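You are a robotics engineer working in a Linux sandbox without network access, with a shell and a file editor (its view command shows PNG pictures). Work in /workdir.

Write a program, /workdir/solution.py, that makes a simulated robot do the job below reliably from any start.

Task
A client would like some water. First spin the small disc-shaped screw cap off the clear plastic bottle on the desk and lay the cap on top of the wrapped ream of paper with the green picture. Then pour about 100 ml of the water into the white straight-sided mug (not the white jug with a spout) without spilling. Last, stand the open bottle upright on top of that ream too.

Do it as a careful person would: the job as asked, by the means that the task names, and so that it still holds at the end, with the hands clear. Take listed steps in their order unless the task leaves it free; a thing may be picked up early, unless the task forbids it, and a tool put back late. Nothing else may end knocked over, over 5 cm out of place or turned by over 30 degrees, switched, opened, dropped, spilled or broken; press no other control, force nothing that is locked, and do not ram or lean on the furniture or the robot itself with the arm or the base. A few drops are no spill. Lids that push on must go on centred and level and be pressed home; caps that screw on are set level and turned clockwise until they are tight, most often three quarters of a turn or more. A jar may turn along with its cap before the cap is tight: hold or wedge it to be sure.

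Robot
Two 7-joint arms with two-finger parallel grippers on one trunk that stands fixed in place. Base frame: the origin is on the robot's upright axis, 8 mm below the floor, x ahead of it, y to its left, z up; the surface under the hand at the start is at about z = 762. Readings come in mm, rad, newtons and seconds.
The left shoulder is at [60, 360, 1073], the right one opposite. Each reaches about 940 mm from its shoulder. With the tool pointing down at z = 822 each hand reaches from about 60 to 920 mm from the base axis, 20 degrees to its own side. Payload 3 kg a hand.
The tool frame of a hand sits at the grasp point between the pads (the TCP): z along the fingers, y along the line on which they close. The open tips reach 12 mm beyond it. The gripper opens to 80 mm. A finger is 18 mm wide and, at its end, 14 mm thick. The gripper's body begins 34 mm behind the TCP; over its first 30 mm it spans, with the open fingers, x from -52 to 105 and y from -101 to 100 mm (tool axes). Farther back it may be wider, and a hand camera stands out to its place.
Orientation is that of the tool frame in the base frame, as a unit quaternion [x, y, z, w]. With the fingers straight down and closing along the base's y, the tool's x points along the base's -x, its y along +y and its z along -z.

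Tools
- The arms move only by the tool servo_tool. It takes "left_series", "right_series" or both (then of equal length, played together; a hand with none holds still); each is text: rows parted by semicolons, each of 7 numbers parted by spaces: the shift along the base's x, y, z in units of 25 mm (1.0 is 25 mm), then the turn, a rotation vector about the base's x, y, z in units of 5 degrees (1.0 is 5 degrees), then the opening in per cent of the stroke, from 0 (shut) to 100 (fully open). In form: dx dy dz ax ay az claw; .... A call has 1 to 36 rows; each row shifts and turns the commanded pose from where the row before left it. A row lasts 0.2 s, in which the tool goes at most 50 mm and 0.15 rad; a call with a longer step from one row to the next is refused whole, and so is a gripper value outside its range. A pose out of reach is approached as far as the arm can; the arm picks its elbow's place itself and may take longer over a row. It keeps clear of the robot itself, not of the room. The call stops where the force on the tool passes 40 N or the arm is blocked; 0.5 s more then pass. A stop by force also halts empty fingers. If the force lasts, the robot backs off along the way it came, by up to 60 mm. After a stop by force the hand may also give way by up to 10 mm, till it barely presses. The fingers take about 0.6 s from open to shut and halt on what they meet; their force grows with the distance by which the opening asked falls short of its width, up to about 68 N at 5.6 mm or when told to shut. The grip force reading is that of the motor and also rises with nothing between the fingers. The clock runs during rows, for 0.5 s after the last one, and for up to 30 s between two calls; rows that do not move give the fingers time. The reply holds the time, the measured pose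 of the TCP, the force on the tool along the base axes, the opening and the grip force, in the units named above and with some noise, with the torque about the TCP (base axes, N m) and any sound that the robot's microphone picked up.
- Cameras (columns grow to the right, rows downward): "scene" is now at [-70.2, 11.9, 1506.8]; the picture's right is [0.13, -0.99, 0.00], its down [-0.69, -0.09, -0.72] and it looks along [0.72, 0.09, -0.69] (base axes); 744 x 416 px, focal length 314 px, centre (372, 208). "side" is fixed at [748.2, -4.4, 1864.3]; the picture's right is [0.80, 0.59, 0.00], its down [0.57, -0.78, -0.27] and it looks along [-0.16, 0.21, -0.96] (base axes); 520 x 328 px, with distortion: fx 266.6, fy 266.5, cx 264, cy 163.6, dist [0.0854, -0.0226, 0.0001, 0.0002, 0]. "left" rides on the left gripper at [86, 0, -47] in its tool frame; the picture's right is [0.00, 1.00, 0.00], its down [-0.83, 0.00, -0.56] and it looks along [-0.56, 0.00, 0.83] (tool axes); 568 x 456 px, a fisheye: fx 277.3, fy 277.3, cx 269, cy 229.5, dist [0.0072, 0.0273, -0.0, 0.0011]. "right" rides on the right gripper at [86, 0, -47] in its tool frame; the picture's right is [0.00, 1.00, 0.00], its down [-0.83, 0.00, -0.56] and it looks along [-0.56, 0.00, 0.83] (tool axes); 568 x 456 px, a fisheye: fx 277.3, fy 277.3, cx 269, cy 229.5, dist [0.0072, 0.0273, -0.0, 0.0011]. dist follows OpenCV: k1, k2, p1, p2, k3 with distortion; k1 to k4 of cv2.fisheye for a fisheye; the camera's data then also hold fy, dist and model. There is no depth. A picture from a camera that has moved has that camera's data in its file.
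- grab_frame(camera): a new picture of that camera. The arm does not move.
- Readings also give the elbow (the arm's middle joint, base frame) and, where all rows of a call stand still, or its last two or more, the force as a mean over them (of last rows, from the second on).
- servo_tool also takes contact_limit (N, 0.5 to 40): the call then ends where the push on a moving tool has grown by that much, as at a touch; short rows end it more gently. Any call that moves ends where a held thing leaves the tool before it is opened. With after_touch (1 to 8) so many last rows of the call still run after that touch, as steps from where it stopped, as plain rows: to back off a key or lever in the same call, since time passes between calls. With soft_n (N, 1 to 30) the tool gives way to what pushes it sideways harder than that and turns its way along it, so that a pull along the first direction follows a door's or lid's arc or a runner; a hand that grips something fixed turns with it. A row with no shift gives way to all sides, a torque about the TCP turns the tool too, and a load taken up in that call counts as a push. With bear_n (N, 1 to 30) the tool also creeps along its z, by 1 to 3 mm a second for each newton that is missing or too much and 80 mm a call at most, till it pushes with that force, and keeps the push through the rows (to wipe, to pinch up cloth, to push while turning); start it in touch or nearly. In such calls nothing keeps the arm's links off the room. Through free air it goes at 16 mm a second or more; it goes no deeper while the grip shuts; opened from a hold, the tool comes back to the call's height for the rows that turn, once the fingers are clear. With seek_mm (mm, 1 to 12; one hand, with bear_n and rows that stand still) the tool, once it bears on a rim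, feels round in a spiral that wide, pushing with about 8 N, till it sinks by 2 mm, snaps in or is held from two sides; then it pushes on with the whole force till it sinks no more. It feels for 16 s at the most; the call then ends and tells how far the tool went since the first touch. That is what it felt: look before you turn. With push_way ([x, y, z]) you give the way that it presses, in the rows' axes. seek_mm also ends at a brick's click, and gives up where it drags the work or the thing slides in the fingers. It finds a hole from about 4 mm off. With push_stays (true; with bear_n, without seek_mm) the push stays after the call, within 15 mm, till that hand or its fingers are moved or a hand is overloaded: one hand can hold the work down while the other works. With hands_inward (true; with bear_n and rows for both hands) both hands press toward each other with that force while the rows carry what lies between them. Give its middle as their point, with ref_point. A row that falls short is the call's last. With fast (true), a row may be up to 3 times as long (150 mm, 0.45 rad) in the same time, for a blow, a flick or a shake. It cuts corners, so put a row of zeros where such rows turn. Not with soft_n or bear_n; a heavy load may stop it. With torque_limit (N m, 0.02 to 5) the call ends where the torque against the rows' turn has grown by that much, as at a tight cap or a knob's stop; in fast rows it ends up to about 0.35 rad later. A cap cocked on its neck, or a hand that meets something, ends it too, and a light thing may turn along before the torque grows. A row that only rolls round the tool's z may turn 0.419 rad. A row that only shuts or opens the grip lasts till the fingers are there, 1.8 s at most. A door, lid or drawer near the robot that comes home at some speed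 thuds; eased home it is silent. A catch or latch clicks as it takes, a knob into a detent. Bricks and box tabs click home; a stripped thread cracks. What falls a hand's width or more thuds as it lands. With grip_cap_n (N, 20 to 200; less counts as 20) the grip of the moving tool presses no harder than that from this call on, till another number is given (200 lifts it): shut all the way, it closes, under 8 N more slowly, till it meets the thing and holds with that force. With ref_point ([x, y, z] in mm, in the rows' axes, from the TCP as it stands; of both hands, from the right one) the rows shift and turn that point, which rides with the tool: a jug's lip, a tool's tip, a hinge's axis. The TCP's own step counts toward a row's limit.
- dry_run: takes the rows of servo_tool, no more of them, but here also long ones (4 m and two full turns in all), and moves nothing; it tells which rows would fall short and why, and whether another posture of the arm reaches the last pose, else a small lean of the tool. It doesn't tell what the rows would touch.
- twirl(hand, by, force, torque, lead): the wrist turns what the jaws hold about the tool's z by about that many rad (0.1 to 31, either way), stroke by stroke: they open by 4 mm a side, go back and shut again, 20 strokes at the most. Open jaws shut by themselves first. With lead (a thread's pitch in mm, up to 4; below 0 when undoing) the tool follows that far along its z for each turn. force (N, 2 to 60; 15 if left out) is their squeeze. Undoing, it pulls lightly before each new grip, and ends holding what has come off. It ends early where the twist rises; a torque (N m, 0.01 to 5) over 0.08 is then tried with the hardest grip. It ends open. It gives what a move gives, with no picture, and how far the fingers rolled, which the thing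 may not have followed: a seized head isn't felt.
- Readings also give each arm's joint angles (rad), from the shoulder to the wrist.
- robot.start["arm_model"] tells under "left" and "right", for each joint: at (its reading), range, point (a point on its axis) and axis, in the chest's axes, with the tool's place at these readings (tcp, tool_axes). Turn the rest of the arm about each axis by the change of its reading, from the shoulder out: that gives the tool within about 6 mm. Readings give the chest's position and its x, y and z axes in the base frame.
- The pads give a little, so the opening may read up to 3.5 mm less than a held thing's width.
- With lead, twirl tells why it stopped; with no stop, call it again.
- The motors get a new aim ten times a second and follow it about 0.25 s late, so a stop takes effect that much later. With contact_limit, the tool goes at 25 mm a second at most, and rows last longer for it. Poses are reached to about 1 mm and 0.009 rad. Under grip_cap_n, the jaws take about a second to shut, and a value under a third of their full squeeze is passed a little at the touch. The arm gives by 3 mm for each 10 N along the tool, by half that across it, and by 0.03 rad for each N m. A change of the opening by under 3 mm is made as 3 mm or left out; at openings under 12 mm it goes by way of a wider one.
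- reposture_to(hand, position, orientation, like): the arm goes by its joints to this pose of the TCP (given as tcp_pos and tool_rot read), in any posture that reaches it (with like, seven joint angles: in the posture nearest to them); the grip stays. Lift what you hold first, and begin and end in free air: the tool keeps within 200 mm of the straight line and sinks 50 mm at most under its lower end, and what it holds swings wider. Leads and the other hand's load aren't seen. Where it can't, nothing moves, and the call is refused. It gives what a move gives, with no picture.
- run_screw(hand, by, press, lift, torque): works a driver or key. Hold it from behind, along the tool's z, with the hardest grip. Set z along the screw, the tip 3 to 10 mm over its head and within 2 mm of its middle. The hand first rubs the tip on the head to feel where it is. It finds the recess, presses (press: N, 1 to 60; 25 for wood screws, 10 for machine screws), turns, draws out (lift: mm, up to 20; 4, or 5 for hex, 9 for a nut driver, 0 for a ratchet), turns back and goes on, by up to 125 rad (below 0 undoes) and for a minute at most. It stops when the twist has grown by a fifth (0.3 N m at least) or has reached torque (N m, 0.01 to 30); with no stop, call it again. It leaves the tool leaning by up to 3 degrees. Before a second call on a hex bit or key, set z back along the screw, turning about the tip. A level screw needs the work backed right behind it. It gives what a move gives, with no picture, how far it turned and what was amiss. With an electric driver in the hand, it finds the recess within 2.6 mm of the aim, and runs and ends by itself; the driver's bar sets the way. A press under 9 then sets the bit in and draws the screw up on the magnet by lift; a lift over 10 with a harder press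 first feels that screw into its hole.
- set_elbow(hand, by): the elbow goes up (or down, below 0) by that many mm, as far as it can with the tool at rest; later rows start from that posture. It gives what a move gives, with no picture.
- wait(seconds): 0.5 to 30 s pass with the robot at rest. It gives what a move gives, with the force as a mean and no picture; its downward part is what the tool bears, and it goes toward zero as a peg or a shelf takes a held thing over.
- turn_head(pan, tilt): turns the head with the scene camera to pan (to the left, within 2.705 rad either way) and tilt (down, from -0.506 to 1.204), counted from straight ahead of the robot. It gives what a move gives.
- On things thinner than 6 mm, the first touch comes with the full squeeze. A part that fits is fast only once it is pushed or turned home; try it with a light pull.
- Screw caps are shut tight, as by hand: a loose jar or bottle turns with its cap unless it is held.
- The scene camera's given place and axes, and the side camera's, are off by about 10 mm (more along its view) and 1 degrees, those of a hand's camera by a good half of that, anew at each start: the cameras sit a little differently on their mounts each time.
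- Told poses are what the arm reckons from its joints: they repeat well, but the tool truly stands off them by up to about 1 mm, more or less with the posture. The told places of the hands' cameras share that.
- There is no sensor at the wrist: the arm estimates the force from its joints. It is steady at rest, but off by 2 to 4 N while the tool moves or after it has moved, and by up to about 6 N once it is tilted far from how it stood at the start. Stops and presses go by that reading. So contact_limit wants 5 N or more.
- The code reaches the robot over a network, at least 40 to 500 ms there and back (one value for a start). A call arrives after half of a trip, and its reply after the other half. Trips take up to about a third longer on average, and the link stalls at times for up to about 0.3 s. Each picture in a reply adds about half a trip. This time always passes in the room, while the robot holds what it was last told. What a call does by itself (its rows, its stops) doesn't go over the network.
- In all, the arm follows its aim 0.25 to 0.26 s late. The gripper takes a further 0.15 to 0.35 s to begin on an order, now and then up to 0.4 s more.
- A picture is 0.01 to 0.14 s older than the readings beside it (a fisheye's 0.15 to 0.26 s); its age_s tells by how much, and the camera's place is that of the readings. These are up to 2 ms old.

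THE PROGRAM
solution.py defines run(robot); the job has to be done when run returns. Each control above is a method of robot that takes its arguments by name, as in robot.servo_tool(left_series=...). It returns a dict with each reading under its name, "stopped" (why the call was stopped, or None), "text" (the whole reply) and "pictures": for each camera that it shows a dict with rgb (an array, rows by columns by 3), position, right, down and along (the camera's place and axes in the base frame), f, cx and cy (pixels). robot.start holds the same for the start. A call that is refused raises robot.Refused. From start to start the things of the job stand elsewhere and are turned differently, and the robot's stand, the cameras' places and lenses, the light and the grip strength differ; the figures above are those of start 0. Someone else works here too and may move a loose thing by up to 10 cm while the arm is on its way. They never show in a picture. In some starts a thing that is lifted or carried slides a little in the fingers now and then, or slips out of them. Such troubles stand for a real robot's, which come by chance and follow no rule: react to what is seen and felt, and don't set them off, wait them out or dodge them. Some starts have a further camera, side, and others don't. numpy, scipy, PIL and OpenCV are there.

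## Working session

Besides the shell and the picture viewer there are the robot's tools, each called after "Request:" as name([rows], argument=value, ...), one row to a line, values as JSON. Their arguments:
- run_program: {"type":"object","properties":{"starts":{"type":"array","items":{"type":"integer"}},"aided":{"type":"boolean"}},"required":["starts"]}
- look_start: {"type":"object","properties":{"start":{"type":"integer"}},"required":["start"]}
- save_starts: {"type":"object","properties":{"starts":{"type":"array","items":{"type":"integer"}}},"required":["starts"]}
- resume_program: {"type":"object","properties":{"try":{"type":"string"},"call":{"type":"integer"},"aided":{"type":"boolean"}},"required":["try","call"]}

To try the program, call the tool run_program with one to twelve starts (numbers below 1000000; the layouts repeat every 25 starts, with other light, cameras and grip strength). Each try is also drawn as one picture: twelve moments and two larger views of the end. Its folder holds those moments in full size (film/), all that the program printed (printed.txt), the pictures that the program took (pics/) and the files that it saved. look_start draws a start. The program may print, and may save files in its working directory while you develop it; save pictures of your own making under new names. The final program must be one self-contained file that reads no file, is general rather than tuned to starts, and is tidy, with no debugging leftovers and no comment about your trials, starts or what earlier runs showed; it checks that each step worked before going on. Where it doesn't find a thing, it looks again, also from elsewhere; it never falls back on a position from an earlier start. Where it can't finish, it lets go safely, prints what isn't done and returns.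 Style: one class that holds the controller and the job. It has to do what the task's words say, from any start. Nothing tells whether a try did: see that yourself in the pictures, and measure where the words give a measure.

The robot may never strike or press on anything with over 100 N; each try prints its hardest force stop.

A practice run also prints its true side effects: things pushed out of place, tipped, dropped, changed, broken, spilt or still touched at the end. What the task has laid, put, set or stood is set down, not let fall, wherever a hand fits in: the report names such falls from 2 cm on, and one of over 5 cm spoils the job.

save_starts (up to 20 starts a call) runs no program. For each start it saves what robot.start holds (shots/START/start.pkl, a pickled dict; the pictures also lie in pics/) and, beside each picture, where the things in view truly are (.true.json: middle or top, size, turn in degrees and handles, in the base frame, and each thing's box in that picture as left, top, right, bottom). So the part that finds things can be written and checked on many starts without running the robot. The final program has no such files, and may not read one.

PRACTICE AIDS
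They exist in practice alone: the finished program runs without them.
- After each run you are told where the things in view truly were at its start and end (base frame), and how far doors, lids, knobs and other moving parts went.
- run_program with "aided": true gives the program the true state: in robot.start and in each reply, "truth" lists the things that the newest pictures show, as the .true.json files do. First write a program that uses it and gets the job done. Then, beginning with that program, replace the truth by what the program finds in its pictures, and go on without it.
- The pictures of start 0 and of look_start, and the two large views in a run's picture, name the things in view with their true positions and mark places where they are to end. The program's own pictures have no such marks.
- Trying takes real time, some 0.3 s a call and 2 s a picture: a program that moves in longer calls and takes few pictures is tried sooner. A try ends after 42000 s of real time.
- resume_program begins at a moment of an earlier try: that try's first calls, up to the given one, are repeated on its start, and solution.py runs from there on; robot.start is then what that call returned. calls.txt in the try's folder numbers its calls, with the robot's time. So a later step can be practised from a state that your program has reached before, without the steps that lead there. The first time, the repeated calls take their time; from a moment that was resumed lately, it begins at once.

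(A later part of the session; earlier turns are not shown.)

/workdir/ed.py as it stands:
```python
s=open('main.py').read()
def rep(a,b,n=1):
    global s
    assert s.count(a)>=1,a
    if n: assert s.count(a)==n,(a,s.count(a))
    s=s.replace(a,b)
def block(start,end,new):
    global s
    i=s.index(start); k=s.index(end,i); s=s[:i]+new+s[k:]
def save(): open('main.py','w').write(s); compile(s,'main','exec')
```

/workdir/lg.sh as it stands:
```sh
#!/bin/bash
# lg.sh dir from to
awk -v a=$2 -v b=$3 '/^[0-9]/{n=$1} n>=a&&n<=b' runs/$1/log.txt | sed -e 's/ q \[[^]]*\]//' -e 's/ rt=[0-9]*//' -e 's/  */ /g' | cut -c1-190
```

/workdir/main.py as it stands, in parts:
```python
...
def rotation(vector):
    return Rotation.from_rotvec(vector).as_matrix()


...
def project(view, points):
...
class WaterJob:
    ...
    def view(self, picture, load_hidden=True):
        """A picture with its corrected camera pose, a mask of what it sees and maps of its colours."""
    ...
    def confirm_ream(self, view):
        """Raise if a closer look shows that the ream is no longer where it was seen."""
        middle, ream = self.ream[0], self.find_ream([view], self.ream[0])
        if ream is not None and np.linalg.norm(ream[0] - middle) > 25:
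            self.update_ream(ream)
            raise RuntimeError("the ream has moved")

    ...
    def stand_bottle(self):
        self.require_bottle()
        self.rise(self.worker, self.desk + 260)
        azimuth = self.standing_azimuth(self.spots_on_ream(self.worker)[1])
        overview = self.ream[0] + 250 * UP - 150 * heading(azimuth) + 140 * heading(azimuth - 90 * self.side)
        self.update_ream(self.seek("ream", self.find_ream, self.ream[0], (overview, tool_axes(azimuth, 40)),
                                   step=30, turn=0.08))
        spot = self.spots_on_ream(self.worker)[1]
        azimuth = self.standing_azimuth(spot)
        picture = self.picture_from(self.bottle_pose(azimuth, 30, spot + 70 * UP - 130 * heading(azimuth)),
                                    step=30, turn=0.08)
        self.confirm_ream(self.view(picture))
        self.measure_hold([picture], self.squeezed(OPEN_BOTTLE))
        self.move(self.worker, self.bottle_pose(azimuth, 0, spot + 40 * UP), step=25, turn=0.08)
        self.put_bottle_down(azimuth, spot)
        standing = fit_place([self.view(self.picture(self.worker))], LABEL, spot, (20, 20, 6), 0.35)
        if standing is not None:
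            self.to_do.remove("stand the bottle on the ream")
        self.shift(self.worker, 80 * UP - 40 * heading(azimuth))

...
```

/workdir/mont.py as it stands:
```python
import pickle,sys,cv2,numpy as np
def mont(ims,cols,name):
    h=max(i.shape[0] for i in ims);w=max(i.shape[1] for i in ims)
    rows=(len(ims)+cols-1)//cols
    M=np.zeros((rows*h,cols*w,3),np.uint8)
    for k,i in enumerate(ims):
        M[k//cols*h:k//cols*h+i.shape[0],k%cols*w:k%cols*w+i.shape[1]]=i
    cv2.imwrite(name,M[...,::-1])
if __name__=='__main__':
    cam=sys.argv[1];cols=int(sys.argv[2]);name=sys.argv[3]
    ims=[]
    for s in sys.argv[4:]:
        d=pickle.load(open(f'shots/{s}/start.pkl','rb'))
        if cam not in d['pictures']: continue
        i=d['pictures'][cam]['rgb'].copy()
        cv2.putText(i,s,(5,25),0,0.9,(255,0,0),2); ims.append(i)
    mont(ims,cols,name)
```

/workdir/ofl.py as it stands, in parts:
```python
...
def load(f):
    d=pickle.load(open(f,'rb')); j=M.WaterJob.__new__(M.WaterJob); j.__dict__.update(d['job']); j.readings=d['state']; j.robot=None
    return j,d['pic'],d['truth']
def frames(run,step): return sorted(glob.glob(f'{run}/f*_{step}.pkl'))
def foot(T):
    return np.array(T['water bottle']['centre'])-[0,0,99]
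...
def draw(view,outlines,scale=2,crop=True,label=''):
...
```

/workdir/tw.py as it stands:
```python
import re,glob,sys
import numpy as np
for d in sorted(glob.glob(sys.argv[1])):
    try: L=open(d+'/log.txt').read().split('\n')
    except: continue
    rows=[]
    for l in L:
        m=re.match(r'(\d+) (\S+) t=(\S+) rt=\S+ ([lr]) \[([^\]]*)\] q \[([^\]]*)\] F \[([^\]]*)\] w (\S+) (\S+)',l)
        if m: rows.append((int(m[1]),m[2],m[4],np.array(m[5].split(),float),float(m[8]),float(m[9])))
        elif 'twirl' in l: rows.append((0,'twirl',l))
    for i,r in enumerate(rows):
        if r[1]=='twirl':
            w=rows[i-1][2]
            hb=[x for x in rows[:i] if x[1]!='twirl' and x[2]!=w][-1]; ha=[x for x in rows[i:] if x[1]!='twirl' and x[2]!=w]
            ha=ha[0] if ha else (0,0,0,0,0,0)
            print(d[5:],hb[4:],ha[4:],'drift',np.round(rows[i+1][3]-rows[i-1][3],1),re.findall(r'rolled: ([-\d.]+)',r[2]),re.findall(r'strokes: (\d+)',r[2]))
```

Request:
run_program(starts=[4,10,11,14,83,108,50,52,54,59,61,63], aided=true)

```text
start 4: the program ran to its end; ended at 311 s after 112 calls; force stops 0; side effects: none; picture: runs/026_start4/film.png
truly, at the start (base frame, mm): water bottle middle [671.0, 381.0, 855.0], turned -126.0 degrees; paper ream middle [849.0, 71.0, 782.0], turned -88.0 degrees; mug middle [638.0, 199.0, 803.0], turned -86.0 degrees; lid middle [671.0, 381.0, 951.0], turned -126.0 degrees; computer monitor power key middle [520.0, 696.0, 906.0], slid to -0.0 (shut 0.0, open 2.0)
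truly, at the end (base frame, mm): water bottle middle [827.0, 86.0, 907.0], turned -120.0 degrees; paper ream middle [849.0, 71.0, 782.0], turned -88.0 degrees; mug middle [638.0, 199.0, 803.0], turned -86.0 degrees; lid middle [800.0, 161.0, 814.0], turned -144.0 degrees; paper napkin middle [657.0, -317.0, 758.0], its own corners [[563.0, -245.0, 750.0], [554.0, -371.0, 752.0], [753.0, -384.0, 756.0], [761.0, -269.0, 758.0]], 97% lying open; milk jug middle [1031.0, 48.0, 806.0], turned 94.0 degrees; fee adding machine one key middle [1063.0, 373.0, 779.0], slid to -0.0 (shut 0.0, open 2.0); fee adding machine two key middle [1065.0, 394.0, 779.0], slid to -0.0 (shut 0.0, open 2.0); fee adding machine four key middle [1083.0, 371.0, 779.0], slid to -0.0 (shut 0.0, open 2.0); fee adding machine three key middle [1066.0, 415.0, 779.0], slid to -0.0 (shut 0.0, open 2.0); fee adding machine five key middle [1084.0, 392.0, 779.0], slid to -0.0 (shut 0.0, open 2.0); fee adding machine seven key middle [1102.0, 370.0, 779.0], slid to -0.0 (shut 0.0, open 2.0); fee adding machine middle [1070.0, 411.0, 766.0], turned 86.0 degrees; fee adding machine six key middle [1086.0, 413.0, 779.0], slid to -0.0 (shut 0.0, open 2.0); fee adding machine eight key middle [1103.0, 391.0, 779.0], slid to -0.0 (shut 0.0, open 2.0); notary seal press lever middle [1218.0, 135.0, 1007.0], turned to -0.0 degrees (shut 0.0, open 52.0)
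truly, parts that move: computer monitor power key slides from 0 (shut) to 2 (open) mm: -0 at the start, -0 to -0 on the way, -0 at the end; fee adding machine one key slides from 0 (shut) to 2 (open) mm: -0 at the start, -0 to -0 on the way, -0 at the end; fee adding machine two key slides from 0 (shut) to 2 (open) mm: -0 at the start, -0 to -0 on the way, -0 at the end; fee adding machine three key slides from 0 (shut) to 2 (open) mm: -0 at the start, -0 to -0 on the way, -0 at the end; fee adding machine reset key slides from 0 (shut) to 2 (open) mm: -0 at the start, -0 to -0 on the way, -0 at the end; fee adding machine four key slides from 0 (shut) to 2 (open) mm: -0 at the start, -0 to -0 on the way, -0 at the end; fee adding machine five key slides from 0 (shut) to 2 (open) mm: -0 at the start, -0 to -0 on the way, -0 at the end; notary seal press lever turns from 0 (shut) to 52 (open) degrees: -0 at the start, -0 to -0 on the way, -0 at the end
Poured about 104 ml.
The job is done.

start 10: the program ran to its end; ended at 281 s after 116 calls; force stops 0; side effects: none; picture: runs/026_start10/film.png
truly, at the start (base frame, mm): water bottle middle [630.0, 402.0, 853.0], turned -125.0 degrees; paper ream middle [815.0, 95.0, 780.0], turned -87.0 degrees; mug middle [601.0, 219.0, 801.0], turned -85.0 degrees; lid middle [630.0, 402.0, 949.0], turned -125.0 degrees; computer monitor power key middle [472.0, 713.0, 904.0], slid to -0.0 (shut 0.0, open 2.0)
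truly, at the end (base frame, mm): water bottle middle [804.0, 104.0, 905.0], turned -115.0 degrees; paper ream middle [815.0, 95.0, 780.0], turned -87.0 degrees; mug middle [601.0, 219.0, 801.0], turned -85.0 degrees; lid middle [763.0, 185.0, 812.0], turned -145.0 degrees; paper napkin middle [631.0, -297.0, 756.0], its own corners [[536.0, -226.0, 748.0], [530.0, -353.0, 751.0], [729.0, -361.0, 754.0], [735.0, -247.0, 756.0]], 97% lying open; milk jug middle [997.0, 76.0, 804.0], turned 95.0 degrees; fee adding machine middle [1028.0, 441.0, 764.0], turned 87.0 degrees; notary seal press lever middle [1182.0, 168.0, 1005.0], turned to -0.0 degrees (shut 0.0, open 52.0); fee adding machine reset key middle [1030.0, 479.0, 777.0], slid to -0.0 (shut 0.0, open 2.0); notary seal press middle [1159.0, 166.0, 844.0], turned 95.0 degrees; pen middle [834.0, -440.0, 759.0], turned -91.0 degrees; paper slip middle [824.0, -193.0, 754.0], its own corners [[795.0, -157.0, 754.0], [802.0, -232.0, 754.0], [852.0, -228.0, 754.0], [845.0, -153.0, 754.0]], 100% lying open; notary seal press ram middle [1181.0, 168.0, 830.0], slid to -0.0 (shut 0.0, open 37.0)
truly, parts that move: computer monitor power key slides from 0 (shut) to 2 (open) mm: -0 at the start, -0 to -0 on the way, -0 at the end; fee adding machine one key slides from 0 (shut) to 2 (open) mm: -0 at the start, -0 to -0 on the way, -0 at the end; fee adding machine two key slides from 0 (shut) to 2 (open) mm: -0 at the start, -0 to -0 on the way, -0 at the end; fee adding machine three key slides from 0 (shut) to 2 (open) mm: -0 at the start, -0 to -0 on the way, -0 at the end; fee adding machine reset key slides from 0 (shut) to 2 (open) mm: -0 at the start, -0 to -0 on the way, -0 at the end; notary seal press lever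 turns from 0 (shut) to 52 (open) degrees: -0 at the start, -0 to -0 on the way, -0 at the end; fee adding machine four key slides from 0 (shut) to 2 (open) mm: -0 at the start, -0 to -0 on the way, -0 at the end; fee adding machine five key slides from 0 (shut) to 2 (open) mm: -0 at the start, -0 to -0 on the way, -0 at the end
Poured about 99 ml.
The job is done.

start 11: the program ran to its end; ended at 287 s after 112 calls; force stops 0; side effects: none; picture: runs/026_start11/film.png
truly, at the start (base frame, mm): water bottle middle [515.0, 277.0, 851.0], turned -92.0 degrees; paper ream middle [774.0, -67.0, 778.0], turned -93.0 degrees; mug middle [748.0, 174.0, 799.0], turned 25.0 degrees; lid middle [515.0, 277.0, 947.0], turned -92.0 degrees; computer monitor power key middle [494.0, 581.0, 902.0], slid to -0.0 (shut 0.0, open 2.0)
truly, at the end (base frame, mm): water bottle middle [750.0, -54.0, 903.0], turned -71.0 degrees; paper ream middle [774.0, -67.0, 778.0], turned -93.0 degrees; mug middle [748.0, 174.0, 799.0], turned 25.0 degrees; lid middle [733.0, 27.0, 810.0], turned -107.0 degrees; paper napkin middle [553.0, -439.0, 754.0], its own corners [[465.0, -360.0, 746.0], [446.0, -485.0, 749.0], [643.0, -513.0, 752.0], [660.0, -399.0, 754.0]], 97% lying open; milk jug middle [954.0, -104.0, 802.0], turned 89.0 degrees; paper slip middle [754.0, -355.0, 752.0], its own corners [[730.0, -317.0, 752.0], [729.0, -392.0, 752.0], [779.0, -392.0, 752.0], [780.0, -317.0, 752.0]], 100% lying open; fee adding machine four key middle [1030.0, 214.0, 775.0], slid to -0.0 (shut 0.0, open 2.0); fee adding machine seven key middle [1049.0, 212.0, 775.0], slid to -0.0 (shut 0.0, open 2.0); fee adding machine middle [1021.0, 255.0, 762.0], turned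 81.0 degrees; fee adding machine six key middle [1037.0, 256.0, 775.0], slid to -0.0 (shut 0.0, open 2.0); notary seal press lever middle [1147.0, -31.0, 1003.0], turned to -0.0 degrees (shut 0.0, open 52.0); fee adding machine eight key middle [1052.0, 232.0, 775.0], slid to -0.0 (shut 0.0, open 2.0); fee adding machine clear key middle [1068.0, 209.0, 775.0], slid to -0.0 (shut 0.0, open 2.0); fee adding machine reset key middle [1027.0, 293.0, 775.0], slid to -0.0 (shut 0.0, open 2.0); fee adding machine zero key middle [1072.0, 229.0, 775.0], slid to -0.0 (shut 0.0, open 2.0)
truly, parts that move: computer monitor power key slides from 0 (shut) to 2 (open) mm: -0 at the start, -0 to -0 on the way, -0 at the end; notary seal press lever turns from 0 (shut) to 52 (open) degrees: -0 at the start, -0 to -0 on the way, -0 at the end; fee adding machine one key slides from 0 (shut) to 2 (open) mm: -0 at the start, -0 to -0 on the way, -0 at the end; fee adding machine four key slides from 0 (shut) to 2 (open) mm: -0 at the start, -0 to -0 on the way, -0 at the end; fee adding machine two key slides from 0 (shut) to 2 (open) mm: -0 at the start, -0 to -0 on the way, -0 at the end; fee adding machine five key slides from 0 (shut) to 2 (open) mm: -0 at the start, -0 to -0 on the way, -0 at the end; fee adding machine seven key slides from 0 (shut) to 2 (open) mm: -0 at the start, -0 to -0 on the way, -0 at the end; fee adding machine three key slides from 0 (shut) to 2 (open) mm: -0 at the start, -0 to -0 on the way, -0 at the end
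Poured about 99 ml.
The job is done.

start 14: the program ran to its end; ended at 262 s after 112 calls; force stops 0; side effects: none; picture: runs/026_start14/film.png
truly, at the start (base frame, mm): water bottle middle [664.0, 358.0, 860.0], turned -123.0 degrees; paper ream middle [858.0, 58.0, 787.0], turned -85.0 degrees; mug middle [641.0, 175.0, 808.0], turned -83.0 degrees; lid middle [664.0, 358.0, 956.0], turned -123.0 degrees; computer monitor power key middle [498.0, 665.0, 911.0], slid to -0.0 (shut 0.0, open 2.0)
truly, at the end (base frame, mm): water bottle middle [830.0, 86.0, 912.0], turned -108.0 degrees; paper ream middle [858.0, 58.0, 787.0], turned -85.0 degrees; mug middle [641.0, 175.0, 808.0], turned -83.0 degrees; lid middle [792.0, 155.0, 819.0], turned -146.0 degrees; paper napkin middle [686.0, -339.0, 763.0], its own corners [[588.0, -272.0, 755.0], [586.0, -399.0, 758.0], [785.0, -402.0, 761.0], [787.0, -287.0, 763.0]], 97% lying open; milk jug middle [1041.0, 44.0, 811.0], turned 97.0 degrees; fee adding machine middle [1062.0, 409.0, 771.0], turned 89.0 degrees; notary seal press lever middle [1223.0, 140.0, 1012.0], turned to -0.0 degrees (shut 0.0, open 52.0); fee adding machine reset key middle [1063.0, 447.0, 784.0], slid to -0.0 (shut 0.0, open 2.0)
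truly, parts that move: computer monitor power key slides from 0 (shut) to 2 (open) mm: -0 at the start, -0 to -0 on the way, -0 at the end; fee adding machine one key slides from 0 (shut) to 2 (open) mm: -0 at the start, -0 to -0 on the way, -0 at the end; fee adding machine two key slides from 0 (shut) to 2 (open) mm: -0 at the start, -0 to -0 on the way, -0 at the end; fee adding machine three key slides from 0 (shut) to 2 (open) mm: -0 at the start, -0 to -0 on the way, -0 at the end; fee adding machine reset key slides from 0 (shut) to 2 (open) mm: -0 at the start, -0 to -0 on the way, -0 at the end; fee adding machine four key slides from 0 (shut) to 2 (open) mm: -0 at the start, -0 to -0 on the way, -0 at the end; fee adding machine five key slides from 0 (shut) to 2 (open) mm: -0 at the start, -0 to -0 on the way, -0 at the end; fee adding machine seven key slides from 0 (shut) to 2 (open) mm: -0 at the start, -0 to -0 on the way, -0 at the end
Poured about 101 ml.
The job is done.

start 83: the program ran to its end; ended at 318 s after 141 calls; force stops 0; side effects: none; picture: runs/026_start83/film.png
truly, at the start (base frame, mm): water bottle middle [771.0, -187.0, 852.0], turned -168.0 degrees; paper ream middle [695.0, -537.0, 779.0], turned -130.0 degrees; mug middle [625.0, -300.0, 801.0], turned -128.0 degrees; lid middle [771.0, -187.0, 949.0], turned -168.0 degrees
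truly, at the end (base frame, mm): water bottle middle [704.0, -495.0, 904.0], turned 118.0 degrees; paper ream middle [695.0, -537.0, 779.0], turned -130.0 degrees; mug middle [625.0, -300.0, 801.0], turned -128.0 degrees; lid middle [602.0, -577.0, 811.0], turned -22.0 degrees; milk jug middle [815.0, -676.0, 803.0], turned 52.0 degrees; paper slip middle [504.0, -752.0, 754.0], its own corners [[508.0, -707.0, 754.0], [461.0, -766.0, 754.0], [500.0, -797.0, 754.0], [547.0, -738.0, 754.0]], 100% lying open; ink pad middle [815.0, -834.0, 760.0], turned 46.0 degrees; notary seal press middle [994.0, -721.0, 843.0], turned 52.0 degrees; paper napkin middle [293.0, -696.0, 755.0], its own corners [[272.0, -579.0, 748.0], [180.0, -667.0, 750.0], [319.0, -810.0, 754.0], [402.0, -730.0, 756.0]], 97% lying open; notary seal press lever middle [1012.0, -736.0, 1004.0], turned to -0.0 degrees (shut 0.0, open 52.0); notary seal press ram middle [1011.0, -735.0, 830.0], slid to -0.0 (shut 0.0, open 37.0)
truly, parts that move: computer monitor power key slides from 0 (shut) to 2 (open) mm: -0 at the start, -0 to -0 on the way, -0 at the end; fee adding machine one key slides from 0 (shut) to 2 (open) mm: -0 at the start, -0 to -0 on the way, -0 at the end; fee adding machine two key slides from 0 (shut) to 2 (open) mm: -0 at the start, -0 to -0 on the way, -0 at the end; fee adding machine three key slides from 0 (shut) to 2 (open) mm: -0 at the start, -0 to -0 on the way, -0 at the end; fee adding machine reset key slides from 0 (shut) to 2 (open) mm: -0 at the start, -0 to -0 on the way, -0 at the end; fee adding machine four key slides from 0 (shut) to 2 (open) mm: -0 at the start, -0 to -0 on the way, -0 at the end; fee adding machine five key slides from 0 (shut) to 2 (open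) mm: -0 at the start, -0 to -0 on the way, -0 at the end; notary seal press ram slides from 0 (shut) to 37 (open) mm: -0 at the start, -0 to -0 on the way, -0 at the end
Poured about 96 ml.
Trouble in 'stand bottle': the ream has moved.
Trouble in 'stand bottle': the ream has moved.
Trouble in 'stand bottle': the ream has moved.
Not done: stand the bottle on the ream.

start 108: the program ran to its end; ended at 288 s after 124 calls; force stops 0; side effects: none; picture: runs/026_start108/film.png
truly, at the start (base frame, mm): water bottle middle [833.0, -108.0, 860.0], turned -168.0 degrees; paper ream middle [757.0, -458.0, 787.0], turned -130.0 degrees; mug middle [687.0, -221.0, 808.0], turned -128.0 degrees; lid middle [833.0, -108.0, 956.0], turned -168.0 degrees; computer monitor power key middle [931.0, 226.0, 911.0], slid to -0.0 (shut 0.0, open 2.0)
truly, at the end (base frame, mm): water bottle middle [759.0, -454.0, 912.0], turned 123.0 degrees; paper ream middle [757.0, -458.0, 787.0], turned -130.0 degrees; mug middle [687.0, -221.0, 808.0], turned -128.0 degrees; lid middle [663.0, -499.0, 819.0], turned -14.0 degrees; milk jug middle [877.0, -597.0, 811.0], turned 52.0 degrees; paper slip middle [566.0, -673.0, 761.0], its own corners [[570.0, -629.0, 761.0], [523.0, -687.0, 761.0], [562.0, -718.0, 761.0], [609.0, -659.0, 761.0]], 100% lying open; ink pad middle [876.0, -756.0, 767.0], turned 46.0 degrees; notary seal press lever middle [1074.0, -657.0, 1011.0], turned to -0.0 degrees (shut 0.0, open 52.0); paper napkin middle [355.0, -617.0, 763.0], its own corners [[334.0, -501.0, 755.0], [242.0, -589.0, 757.0], [381.0, -731.0, 761.0], [464.0, -652.0, 763.0]], 97% lying open; notary seal press middle [1056.0, -643.0, 851.0], turned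 52.0 degrees
truly, parts that move: computer monitor power key slides from 0 (shut) to 2 (open) mm: -0 at the start, -0 to -0 on the way, -0 at the end; fee adding machine one key slides from 0 (shut) to 2 (open) mm: -0 at the start, -0 to -0 on the way, -0 at the end; fee adding machine two key slides from 0 (shut) to 2 (open) mm: -0 at the start, -0 to -0 on the way, -0 at the end; fee adding machine three key slides from 0 (shut) to 2 (open) mm: -0 at the start, -0 to -0 on the way, -0 at the end; fee adding machine reset key slides from 0 (shut) to 2 (open) mm: -0 at the start, -0 to -0 on the way, -0 at the end; fee adding machine four key slides from 0 (shut) to 2 (open) mm: -0 at the start, -0 to -0 on the way, -0 at the end; fee adding machine five key slides from 0 (shut) to 2 (open) mm: -0 at the start, -0 to -0 on the way, -0 at the end; notary seal press ram slides from 0 (shut) to 37 (open) mm: -0 at the start, -0 to -0 on the way, -0 at the end
Poured about 96 ml.
Trouble in 'stand bottle': the ream has moved.
The job is done.

start 50: the program ran to its end; ended at 295 s after 120 calls; force stops 0; side effects: none; picture: runs/026_start50/film.png
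truly, at the start (base frame, mm): water bottle middle [542.0, 417.0, 864.0], turned -157.0 degrees; paper ream middle [757.0, 35.0, 791.0], turned -161.0 degrees; mug middle [723.0, 395.0, 813.0], turned -36.0 degrees; lid middle [542.0, 417.0, 961.0], turned -157.0 degrees; computer monitor power key middle [490.0, 732.0, 915.0], slid to -0.0 (shut 0.0, open 2.0)
truly, at the end (base frame, mm): water bottle middle [756.0, 37.0, 916.0], turned -155.0 degrees; paper ream middle [757.0, 35.0, 791.0], turned -161.0 degrees; mug middle [723.0, 395.0, 813.0], turned -36.0 degrees; lid middle [654.0, 49.0, 823.0], turned 178.0 degrees; paper napkin middle [651.0, -277.0, 767.0], its own corners [[556.0, -207.0, 760.0], [550.0, -334.0, 762.0], [749.0, -342.0, 765.0], [754.0, -227.0, 768.0]], 97% lying open; milk jug middle [1017.0, 97.0, 815.0], turned 95.0 degrees; paper slip middle [843.0, -173.0, 765.0], its own corners [[815.0, -138.0, 765.0], [822.0, -213.0, 765.0], [872.0, -208.0, 765.0], [865.0, -133.0, 765.0]], 100% lying open
truly, parts that move: computer monitor power key slides from 0 (shut) to 2 (open) mm: -0 at the start, -0 to -0 on the way, -0 at the end; fee adding machine two key slides from 0 (shut) to 2 (open) mm: -0 at the start, -0 to -0 on the way, -0 at the end; fee adding machine three key slides from 0 (shut) to 2 (open) mm: -0 at the start, -0 to -0 on the way, -0 at the end; fee adding machine one key slides from 0 (shut) to 2 (open) mm: -0 at the start, -0 to -0 on the way, -0 at the end; fee adding machine reset key slides from 0 (shut) to 2 (open) mm: -0 at the start, -0 to -0 on the way, -0 at the end; fee adding machine five key slides from 0 (shut) to 2 (open) mm: -0 at the start, -0 to -0 on the way, -0 at the end
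Poured about 102 ml.
The job is done.

start 52: the program ran to its end; ended at 293 s after 112 calls; force stops 0; side effects: none; picture: runs/026_start52/film.png
truly, at the start (base frame, mm): water bottle middle [708.0, 329.0, 854.0], turned -129.0 degrees; paper ream middle [868.0, 9.0, 781.0], turned -91.0 degrees; mug middle [665.0, 149.0, 802.0], turned -89.0 degrees; lid middle [708.0, 329.0, 950.0], turned -129.0 degrees; computer monitor power key middle [575.0, 651.0, 905.0], slid to -0.0 (shut 0.0, open 2.0)
truly, at the end (base frame, mm): water bottle middle [847.0, 31.0, 906.0], turned -115.0 degrees; paper ream middle [868.0, 9.0, 781.0], turned -91.0 degrees; mug middle [665.0, 149.0, 802.0], turned -89.0 degrees; lid middle [821.0, 112.0, 813.0], turned -142.0 degrees; paper napkin middle [654.0, -368.0, 757.0], its own corners [[565.0, -290.0, 749.0], [548.0, -416.0, 751.0], [746.0, -440.0, 755.0], [761.0, -326.0, 757.0]], 97% lying open; milk jug middle [1049.0, -25.0, 805.0], turned 91.0 degrees; fee adding machine middle [1108.0, 336.0, 765.0], turned 83.0 degrees; notary seal press lever middle [1240.0, 52.0, 1006.0], turned to -0.0 degrees (shut 0.0, open 52.0); paper slip middle [854.0, -279.0, 755.0], its own corners [[829.0, -242.0, 755.0], [829.0, -317.0, 755.0], [879.0, -316.0, 755.0], [879.0, -241.0, 755.0]], 100% lying open
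truly, parts that move: computer monitor power key slides from 0 (shut) to 2 (open) mm: -0 at the start, -0 to -0 on the way, -0 at the end; fee adding machine one key slides from 0 (shut) to 2 (open) mm: -0 at the start, -0 to -0 on the way, -0 at the end; fee adding machine two key slides from 0 (shut) to 2 (open) mm: -0 at the start, -0 to -0 on the way, -0 at the end; fee adding machine three key slides from 0 (shut) to 2 (open) mm: -0 at the start, -0 to -0 on the way, -0 at the end; fee adding machine reset key slides from 0 (shut) to 2 (open) mm: -0 at the start, -0 to -0 on the way, -0 at the end; fee adding machine four key slides from 0 (shut) to 2 (open) mm: -0 at the start, -0 to -0 on the way, -0 at the end; fee adding machine five key slides from 0 (shut) to 2 (open) mm: -0 at the start, -0 to -0 on the way, -0 at the end; fee adding machine seven key slides from 0 (shut) to 2 (open) mm: -0 at the start, -0 to -0 on the way, -0 at the end
Poured about 96 ml.
The job is done.

start 54: the program ran to its end; ended at 260 s after 112 calls; force stops 0; side effects: none; picture: runs/026_start54/film.png
truly, at the start (base frame, mm): water bottle middle [671.0, 381.0, 863.0], turned -126.0 degrees; paper ream middle [849.0, 71.0, 790.0], turned -88.0 degrees; mug middle [638.0, 199.0, 812.0], turned -86.0 degrees; lid middle [671.0, 381.0, 960.0], turned -126.0 degrees; computer monitor power key middle [520.0, 695.0, 914.0], slid to -0.0 (shut 0.0, open 2.0)
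truly, at the end (base frame, mm): water bottle middle [825.0, 77.0, 915.0], turned -114.0 degrees; paper ream middle [849.0, 71.0, 790.0], turned -88.0 degrees; mug middle [638.0, 199.0, 812.0], turned -86.0 degrees; lid middle [796.0, 158.0, 822.0], turned -144.0 degrees; paper napkin middle [657.0, -317.0, 766.0], its own corners [[563.0, -245.0, 759.0], [554.0, -372.0, 761.0], [753.0, -384.0, 765.0], [761.0, -269.0, 767.0]], 97% lying open; milk jug middle [1031.0, 48.0, 814.0], turned 94.0 degrees; fee adding machine middle [1070.0, 411.0, 774.0], turned 86.0 degrees; notary seal press lever middle [1218.0, 135.0, 1015.0], turned to -0.0 degrees (shut 0.0, open 52.0); fee adding machine reset key middle [1073.0, 449.0, 787.0], slid to -0.0 (shut 0.0, open 2.0)
truly, parts that move: computer monitor power key slides from 0 (shut) to 2 (open) mm: -0 at the start, -0 to -0 on the way, -0 at the end; fee adding machine one key slides from 0 (shut) to 2 (open) mm: -0 at the start, -0 to -0 on the way, -0 at the end; fee adding machine two key slides from 0 (shut) to 2 (open) mm: -0 at the start, -0 to -0 on the way, -0 at the end; fee adding machine three key slides from 0 (shut) to 2 (open) mm: -0 at the start, -0 to -0 on the way, -0 at the end; fee adding machine reset key slides from 0 (shut) to 2 (open) mm: -0 at the start, -0 to -0 on the way, -0 at the end; fee adding machine five key slides from 0 (shut) to 2 (open) mm: -0 at the start, -0 to -0 on the way, -0 at the end; notary seal press lever turns from 0 (shut) to 52 (open) degrees: -0 at the start, -0 to -0 on the way, -0 at the end; fee adding machine four key slides from 0 (shut) to 2 (open) mm: -0 at the start, -0 to -0 on the way, -0 at the end
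Poured about 95 ml.
The job is done.

start 59: the program ran to its end; ended at 281 s after 112 calls; force stops 0; side effects: none; picture: runs/026_start59/film.png
truly, at the start (base frame, mm): water bottle middle [668.0, 415.0, 863.0], turned -123.0 degrees; paper ream middle [862.0, 115.0, 790.0], turned -85.0 degrees; mug middle [645.0, 232.0, 811.0], turned -83.0 degrees; lid middle [668.0, 415.0, 959.0], turned -123.0 degrees; computer monitor power key middle [501.0, 722.0, 914.0], slid to -0.0 (shut 0.0, open 2.0)
truly, at the end (base frame, mm): water bottle middle [837.0, 134.0, 915.0], turned -115.0 degrees; paper ream middle [862.0, 115.0, 790.0], turned -85.0 degrees; mug middle [645.0, 232.0, 811.0], turned -83.0 degrees; lid middle [800.0, 211.0, 822.0], turned -142.0 degrees; paper napkin middle [690.0, -283.0, 766.0], its own corners [[592.0, -215.0, 758.0], [590.0, -342.0, 761.0], [789.0, -345.0, 764.0], [791.0, -230.0, 766.0]], 97% lying open; milk jug middle [1045.0, 101.0, 814.0], turned 97.0 degrees; fee adding machine one key middle [1061.0, 427.0, 787.0], slid to -0.0 (shut 0.0, open 2.0); fee adding machine four key middle [1080.0, 426.0, 787.0], slid to -0.0 (shut 0.0, open 2.0); fee adding machine five key middle [1080.0, 447.0, 787.0], slid to -0.0 (shut 0.0, open 2.0); fee adding machine seven key middle [1099.0, 426.0, 787.0], slid to -0.0 (shut 0.0, open 2.0); fee adding machine middle [1066.0, 466.0, 774.0], turned 89.0 degrees; fee adding machine six key middle [1081.0, 468.0, 787.0], slid to -0.0 (shut 0.0, open 2.0); fee adding machine eight key middle [1100.0, 447.0, 787.0], slid to -0.0 (shut 0.0, open 2.0); fee adding machine clear key middle [1119.0, 425.0, 787.0], slid to -0.0 (shut 0.0, open 2.0); notary seal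 press lever middle [1227.0, 198.0, 1015.0], turned to -0.0 degrees (shut 0.0, open 52.0); fee adding machine reset key middle [1066.0, 504.0, 787.0], slid to -0.0 (shut 0.0, open 2.0)
truly, parts that move: computer monitor power key slides from 0 (shut) to 2 (open) mm: -0 at the start, -0 to -0 on the way, -0 at the end; fee adding machine one key slides from 0 (shut) to 2 (open) mm: -0 at the start, -0 to -0 on the way, -0 at the end; fee adding machine two key slides from 0 (shut) to 2 (open) mm: -0 at the start, -0 to -0 on the way, -0 at the end; fee adding machine three key slides from 0 (shut) to 2 (open) mm: -0 at the start, -0 to -0 on the way, -0 at the end; fee adding machine reset key slides from 0 (shut) to 2 (open) mm: -0 at the start, -0 to -0 on the way, -0 at the end; fee adding machine four key slides from 0 (shut) to 2 (open) mm: -0 at the start, -0 to -0 on the way, -0 at the end; fee adding machine five key slides from 0 (shut) to 2 (open) mm: -0 at the start, -0 to -0 on the way, -0 at the end; notary seal press lever turns from 0 (shut) to 52 (open) degrees: -0 at the start, -0 to -0 on the way, -0 at the end
Poured about 96 ml.
The job is done.

start 61: the program ran to its end; ended at 282 s after 120 calls; force stops 0; side effects: none; picture: runs/026_start61/film.png
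truly, at the start (base frame, mm): water bottle middle [515.0, 277.0, 860.0], turned -92.0 degrees; paper ream middle [774.0, -67.0, 787.0], turned -93.0 degrees; mug middle [748.0, 174.0, 808.0], turned 25.0 degrees; lid middle [515.0, 277.0, 956.0], turned -92.0 degrees; computer monitor power key middle [494.0, 581.0, 911.0], slid to -0.0 (shut 0.0, open 2.0)
truly, at the end (base frame, mm): water bottle middle [749.0, -54.0, 912.0], turned -71.0 degrees; paper ream middle [774.0, -67.0, 787.0], turned -93.0 degrees; mug middle [748.0, 174.0, 808.0], turned 25.0 degrees; lid middle [732.0, 26.0, 819.0], turned -105.0 degrees; paper napkin middle [553.0, -439.0, 763.0], its own corners [[465.0, -359.0, 755.0], [446.0, -485.0, 757.0], [644.0, -513.0, 761.0], [660.0, -399.0, 763.0]], 97% lying open; milk jug middle [954.0, -104.0, 811.0], turned 89.0 degrees; paper slip middle [754.0, -354.0, 761.0], its own corners [[730.0, -317.0, 761.0], [729.0, -392.0, 761.0], [779.0, -392.0, 761.0], [780.0, -317.0, 761.0]], 100% lying open; fee adding machine middle [1021.0, 255.0, 771.0], turned 81.0 degrees; notary seal press lever middle [1147.0, -31.0, 1011.0], turned to -0.0 degrees (shut 0.0, open 52.0); fee adding machine reset key middle [1027.0, 293.0, 783.0], slid to -0.0 (shut 0.0, open 2.0); pen middle [740.0, -602.0, 766.0], turned -97.0 degrees; notary seal press middle [1124.0, -31.0, 851.0], turned 89.0 degrees
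truly, parts that move: computer monitor power key slides from 0 (shut) to 2 (open) mm: -0 at the start, -0 to -0 on the way, -0 at the end; notary seal press lever turns from 0 (shut) to 52 (open) degrees: -0 at the start, -0 to -0 on the way, -0 at the end; fee adding machine one key slides from 0 (shut) to 2 (open) mm: -0 at the start, -0 to -0 on the way, -0 at the end; fee adding machine four key slides from 0 (shut) to 2 (open) mm: -0 at the start, -0 to -0 on the way, -0 at the end; fee adding machine two key slides from 0 (shut) to 2 (open) mm: -0 at the start, -0 to -0 on the way, -0 at the end; fee adding machine five key slides from 0 (shut) to 2 (open) mm: -0 at the start, -0 to -0 on the way, -0 at the end; fee adding machine seven key slides from 0 (shut) to 2 (open) mm: -0 at the start, -0 to -0 on the way, -0 at the end; fee adding machine three key slides from 0 (shut) to 2 (open) mm: -0 at the start, -0 to -0 on the way, -0 at the end
Poured about 103 ml.
The job is done.

start 63: the program ran to its end; ended at 280 s after 112 calls; force stops 0; side effects: none; picture: runs/026_start63/film.png
truly, at the start (base frame, mm): water bottle middle [648.0, 224.0, 855.0], turned -134.0 degrees; paper ream middle [786.0, -107.0, 782.0], turned -96.0 degrees; mug middle [593.0, 48.0, 804.0], turned -94.0 degrees; lid middle [648.0, 224.0, 952.0], turned -134.0 degrees; computer monitor power key middle [538.0, 555.0, 906.0], slid to -0.0 (shut 0.0, open 2.0)
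truly, at the end (base frame, mm): water bottle middle [764.0, -82.0, 907.0], turned -118.0 degrees; paper ream middle [786.0, -107.0, 782.0], turned -96.0 degrees; mug middle [593.0, 48.0, 804.0], turned -94.0 degrees; lid middle [740.0, -1.0, 814.0], turned -149.0 degrees; paper napkin middle [546.0, -467.0, 758.0], its own corners [[462.0, -383.0, 751.0], [437.0, -508.0, 753.0], [633.0, -546.0, 756.0], [655.0, -433.0, 759.0]], 97% lying open; milk jug middle [963.0, -153.0, 806.0], turned 86.0 degrees; paper slip middle [751.0, -393.0, 756.0], its own corners [[728.0, -354.0, 756.0], [724.0, -429.0, 756.0], [774.0, -432.0, 756.0], [778.0, -357.0, 756.0]], 100% lying open; fee adding machine one key middle [1036.0, 166.0, 779.0], slid to -0.0 (shut 0.0, open 2.0); fee adding machine two key middle [1041.0, 186.0, 779.0], slid to -0.0 (shut 0.0, open 2.0); fee adding machine four key middle [1055.0, 162.0, 779.0], slid to -0.0 (shut 0.0, open 2.0); fee adding machine five key middle [1059.0, 182.0, 779.0], slid to -0.0 (shut 0.0, open 2.0); fee adding machine seven key middle [1074.0, 158.0, 779.0], slid to -0.0 (shut 0.0, open 2.0); fee adding machine middle [1048.0, 203.0, 766.0], turned 78.0 degrees; fee adding machine clear key middle [1093.0, 154.0, 779.0], slid to -0.0 (shut 0.0, open 2.0); notary seal press lever middle [1159.0, -89.0, 1007.0], turned to -0.0 degrees (shut 0.0, open 52.0); notary seal press middle [1136.0, -88.0, 846.0], turned 86.0 degrees
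truly, parts that move: computer monitor power key slides from 0 (shut) to 2 (open) mm: -0 at the start, -0 to -0 on the way, -0 at the end; fee adding machine one key slides from 0 (shut) to 2 (open) mm: -0 at the start, -0 to -0 on the way, -0 at the end; fee adding machine two key slides from 0 (shut) to 2 (open) mm: -0 at the start, -0 to -0 on the way, -0 at the end; fee adding machine three key slides from 0 (shut) to 2 (open) mm: -0 at the start, -0 to -0 on the way, -0 at the end; fee adding machine reset key slides from 0 (shut) to 2 (open) mm: -0 at the start, -0 to -0 on the way, -0 at the end; fee adding machine four key slides from 0 (shut) to 2 (open) mm: -0 at the start, -0 to -0 on the way, -0 at the end; fee adding machine five key slides from 0 (shut) to 2 (open) mm: -0 at the start, -0 to -0 on the way, -0 at the end; fee adding machine seven key slides from 0 (shut) to 2 (open) mm: -0 at the start, -0 to -0 on the way, -0 at the end
Poured about 96 ml.
The job is done.
```

```bash
cd /workdir && grep "find_ream" runs/026_start83/log.txt | cut -c1-110; grep "find_ream" runs/026_start108/log.txt | tail -4 | cut -c1-110; ls runs/026_start83 | grep stand | head -3; python3 - <<'E'
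from ofl import *
fs=frames('runs/026_start83','standbottle')[:3]
ims=[]
for f in fs:
    j,p,T=load(f); v=j.view(p); c=np.array(T['paper ream']['centre'])+[0,0,26]; R=M.rotation(np.radians(T['paper ream']['yaw'])*M.UP)
    t=np.linspace(-1,1,20); o=np.vstack([np.c_[t*150,t*0+s*106,t*0] for s in(1,-1)]+[np.c_[t*0+s*150,t*106,t*0] for s in(1,-1)])
    ims.append(draw(v,[c+o@R.T],scale=1,crop=False))
cv2.imwrite('v/a.png',np.hstack(ims)[...,::-1])
E
```

```text
   find_ream [ 724. -530.  814.] 48.0 [695.0, -537.0, 779.0] -130.0
   find_ream [ 692.  -530.   805.5] 48.0 [695.0, -537.0, 779.0] -130.0
   find_ream [ 692.  -534.   805.5] 51.0 [695.0, -537.0, 779.0] -130.0
   find_ream [ 692.  -534.   805.5] 48.0 [695.0, -537.0, 779.0] -130.0
   find_ream [ 692.  -538.   805.5] 48.0 [695.0, -537.0, 779.0] -130.0
   find_ream [ 696.  -534.   805.5] 51.0 [695.0, -537.0, 779.0] -130.0
   find_ream [ 708.  -490.   805.5] 24.0 [695.0, -537.0, 779.0] -130.0
   find_ream [ 696.  -534.   805.5] 51.0 [695.0, -537.0, 779.0] -130.0
   find_ream [ 716.  -502.   805.5] 45.0 [695.0, -537.0, 779.0] -130.0
   find_ream [ 696.  -534.   805.5] 51.0 [695.0, -537.0, 779.0] -130.0
   find_ream [ 704.  -494.   805.5] 30.0 [695.0, -537.0, 779.0] -130.0
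   find_ream [ 756.   -458.    812.75] 51.0 [757.0, -458.0, 787.0] -130.0
   find_ream [ 788.   -414.    812.75] 45.0 [757.0, -458.0, 787.0] -130.0
   find_ream [ 760.   -454.    812.75] 51.0 [757.0, -458.0, 787.0] -130.0
   find_ream None
f024_right_standbottle.pkl
f025_right_standbottle.pkl
f026_right_standbottle.pkl
```

View /workdir/v/a.png

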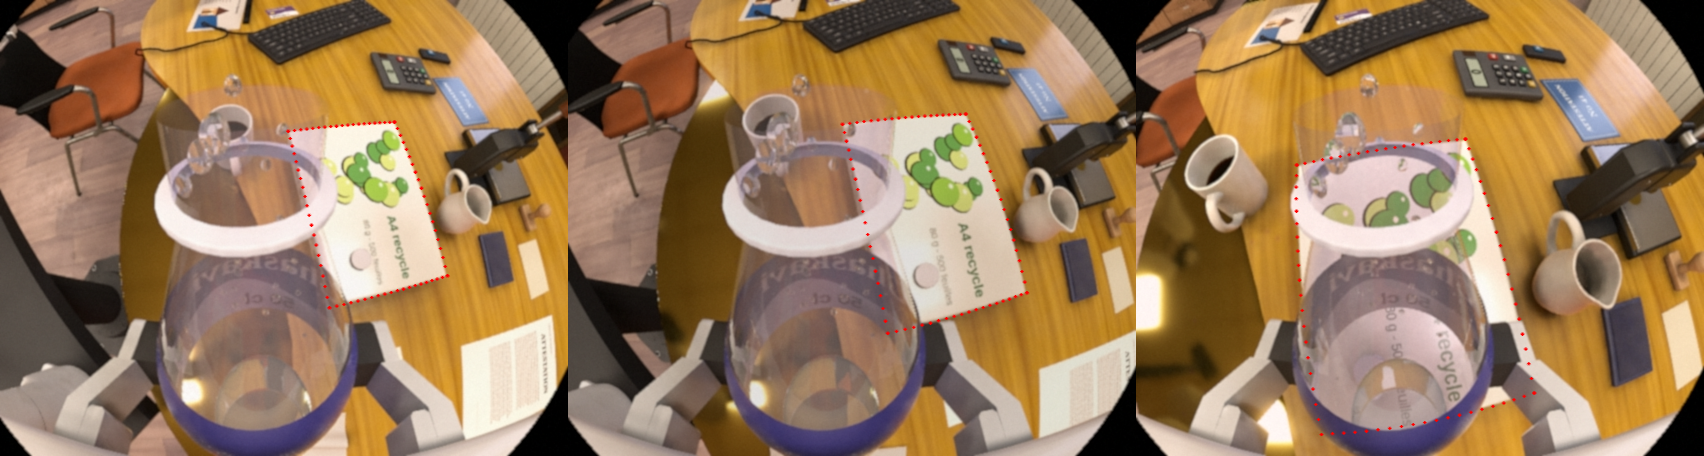

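```bash
cd /workdir && python3 - <<'E'
from ed import *
rep('''        self.confirm_ream(self.view(picture))
''','')
save()
E
python3 tw.py 'runs/026_*'; python3 slides.py 'runs/026_*' | cut -c1-200 | head -30; grep -h "fit measure_hold\|fit stand_bottle\|fit lay_cap\|fit lift_b\|fit inspect\|fit find" runs/026_*/log.txt | awk '{a[$2]=a[$2]" "$3} END{for(k in a) print k, a[k]}' | while read k rest; do echo $k $(echo $rest | tr ' ' '\n' | sort -n | awk '{v[NR]=$1} END{print NR, v[1],v[2],v[3],v[4],v[5],v[6],"..",v[int(NR/4)],v[int(NR/2)],v[NR]}'); done; grep -c MOVED runs/026_*/log.txt | tr '\n' ' '; ./lg.sh 026_start4 39 62 | cut -c1-130
```

```text
026_start10 (56.4, 37.5) (56.1, 37.1) drift [ 0.7 -0.8 49.1] ['-6.632'] ['3']
026_start108 (56.4, 36.2) (55.4, 37.6) drift [ 0.2 -1.2 48.5] ['-6.458'] ['3']
026_start11 (55.6, 36.9) (54.6, 37.0) drift [-1.1 -0.6 49.3] ['-6.632'] ['3']
026_start14 (56.6, 37.7) (56.6, 37.4) drift [-0.3 -1.7 48.9] ['-6.632'] ['3']
026_start4 (56.3, 37.0) (56.3, 36.4) drift [-1.  -0.3 49.1] ['-6.632'] ['3']
026_start50 (56.0, 33.5) (55.4, 35.1) drift [-0.8  0.3 48.4] ['-6.458'] ['3']
026_start52 (56.8, 31.6) (56.8, 31.7) drift [-0.6 -0.5 48.4] ['-6.632'] ['3']
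026_start54 (56.6, 38.2) (56.2, 36.8) drift [-0.6 -0.7 48.5] ['-6.632'] ['3']
026_start59 (56.0, 35.5) (55.2, 37.8) drift [-1.   0.8 48.6] ['-6.632'] ['3']
026_start61 (56.8, 38.1) (55.8, 36.8) drift [ 0.   0.5 48.5] ['-6.632'] ['3']
026_start63 (56.5, 37.7) (56.3, 37.4) drift [-0.8  1.1 48.6] ['-6.632'] ['3']
026_start83 (57.2, 32.9) (57.2, 32.6) drift [-0.2  0.1 49.9] ['-6.458'] ['3']
026_start10 16 r w [ 1. -0.  0.] 56.1 -3;
026_start108 12 l w [-1.  0.  3.] 55.4 1; 23 r w [-1. -0.  1.] 55.2 -4; 26 r w [-0.  0.  2.] 55.4 -7;
026_start14 20 l w [-1.  0.  0.] 56.6 -3; 23 l w [0. 0. 2.] 56.6 -7;
026_start50 20 l w [-0.  0.  1.] 55.7 -4; 21 l w [ 1. -1.  2.] 55.7 -7; 22 l w [-0. -0.  1.] 55.7 -10;
026_start61 21 l w [1. 0. 1.] 55.5 -3; 22 l w [-1. -0.  1.] 55.5 -6;
026_start83 18 r w [-6. -0.  1.] 57.4 -2; 21 r w [-0. -0.  1.] 57.1 -4;
12
find_bottle 24 0.45 0.54 0.56 0.56 0.56 0.57 .. 0.57 0.60 0.62
measure_hold 178 0.35 0.38 0.39 0.39 0.40 0.40 .. 0.46 0.50 0.61
find_mug 24 0.51 0.59 0.66 0.72 0.74 0.74 .. 0.74 0.76 0.85
lay_cap 12 0.33 0.37 0.40 0.42 0.44 0.44 .. 0.40 0.44 0.53
lift_bottle 12 0.49 0.49 0.50 0.51 0.52 0.53 .. 0.50 0.53 0.58
stand_bottle 11 0.42 0.45 0.47 0.49 0.50 0.51 .. 0.45 0.50 0.59
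inspect_mug 42 0.57 0.60 0.63 0.65 0.65 0.66 .. 0.67 0.70 0.76
runs/026_start10/log.txt:0 runs/026_start108/log.txt:0 runs/026_start11/log.txt:0 runs/026_start14/log.txt:0 runs/026_start4/log.txt:0 runs/026_start50/log.txt:0 runs/026_start52/log.txt:0 runs/026_start54/log.txt:0 runs/026_start59/log.txt:0 runs/026_start61/log.txt:0 runs/026_start63/log.txt:0 runs/026_start83/log.txt:0 39 unscrew_cap t=108.9 r [539. -1.2 945.1] F [0.4, -1.2, 1.6] w 56.3 37.0 
40 unscrew_cap t=111.4 l [ 540. 0. 1087.1] F [0.1, 0.3, 0.3] w 80.1 0.0 
41 unscrew_cap t=113.9 l [ 540.1 0.1 1087.1] F [0.2, 0.3, 0.4] w 30.1 65.6 
42 unscrew_cap t=120.7 l [ 540. 0. 1087.6] F [-0.9, 1.6, -0.6] w 30.1 65.3 
43 unscrew_cap t=122.7 l [ 540. 0.1 1087.6] F [-0.3, 0.9, -1.0] w 30.4 40.5 
44 unscrew_cap t=156.0 twirl ['fingers rolled: -6.632', 'strokes: 3', 'stopped: it has come off its thread and is still held']
45 unscrew_cap t=158.6 l [ 539. -0.2 1136.7] F [0.6, 0.3, -0.7] w 30.4 38.2 
46 unscrew_cap t=162.3 l [ 538.7 -0.7 1136.2] F [-0.5, 0.2, 2.0] w 30.4 38.0 
47 lay_cap t=167.2 r [ 449.8 -329.6 946.3] F [1.4, 0.2, 0.9] w 56.3 36.4 
48 lay_cap t=167.2 dry every row is in reach
49 lay_cap t=170.8 l [ 735.2 167.1 1127.9] F [0.4, -1.2, -0.2] w 30.4 37.8 
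50 lay_cap t=170.8 pic 12 bottle=[451.0, -327.0, 985.0]/1 lid=[736.0, 167.0, 1119.0]/0
51 lay_cap t=170.8 dry every row is in reach
52 lay_cap t=173.9 l [ 776. 167.1 1068. ] F [0.8, -0.5, 0.5] w 30.4 38.7 
53 lay_cap t=173.9 pic 13 bottle=[451.0, -327.0, 985.0]/1 lid=[777.0, 167.0, 1059.0]/0
 find_ream [848. 74. 808.75] 93.0 [849.0, 71.0, 782.0] -88.0
54 lay_cap t=177.6 l [798.7 161.2 908.1] F [0.1, -0.3, 0.6] w 30.4 38.4 
55 lay_cap t=177.6 pic 14 bottle=[451.0, -327.0, 985.0]/1 lid=[799.0, 161.0, 900.0]/0
 find_ream [848. 74. 808.75] 93.0 [849.0, 71.0, 782.0] -88.0
56 lay_cap t=181.3 l [799.1 161.2 830.2] F [1.0, 0.8, -0.9] w 30.4 37.3 
57 lay_cap t=184.8 l [799.4 161.4 822.3] F [1.6, 0.4, 1.4] w 30.4 38.1 STOP stopped in row 13 (left hand): the force on the tool c
58 lay_cap t=186.6 l [799.4 161.3 822.2] F [1.6, 0.3, 0.7] w 56.3 0.2 
59 lay_cap t=188.3 l [798.9 161.5 878.6] F [0.4, -1.1, -0.6] w 80.1 0.1 
60 lay_cap t=188.3 pic 15 bottle=[450.0, -327.0, 985.0]/1 lid=[800.0, 161.0, 814.0]/0
 find_ream [848. 70. 808.75] 93.0 [849.0, 71.0, 782.0] -88.0
 fit lay_cap 0.53 [800.42 161.6 808.75] d [1.07 0.03 0. ]
61 take_from_helper t=192.7 l [ 798.7 161.6 1026.8] F [0.1, -0.6, -0.6] w 80.1 0.1 
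62 take_from_helper t=197.7 l [ 559.1 200.3 1080. ] F [1.3, 0.5, 0.3] w 80.1 0.0 
```

```bash
cd /workdir && python3 - <<'E'
from ofl import *
ims=[]
for run in ('018_start12','018_start5'):
    for f in frames('runs/'+run,'level')[:2]:
        j,p,T=load(f); j.camera_error=np.zeros(6); v=j.view(p); ft=foot(T)
        im=cv2.resize(v['rgb'],None,fx=3,fy=3,interpolation=cv2.INTER_CUBIC).copy()
        for h in range(0,101,10):
            for d in (np.array([0,-31.5,0]),):
                u=(M.project(v,ft+d+h*M.UP)+.5)*3-.5
                cv2.line(im,(int(u[0])-8,int(u[1])),(int(u[0])+8,int(u[1])),(255,0,0),1); cv2.putText(im,str(h),(int(u[0])+10,int(u[1])+4),0,0.45,(255,0,0),1)
        u=(M.project(v,ft+40*M.UP)*3).astype(int)
        ims.append(im[max(u[1]-330,0):max(u[1]-330,0)+700,u[0]-220:u[0]+220])
cv2.imwrite('v/a.png',np.hstack(ims)[...,::-1])
E
grep -h Poured runs/018_start{12,5}/printed.txt
```

```text
Poured about 95 ml.
Poured about 96 ml.
```

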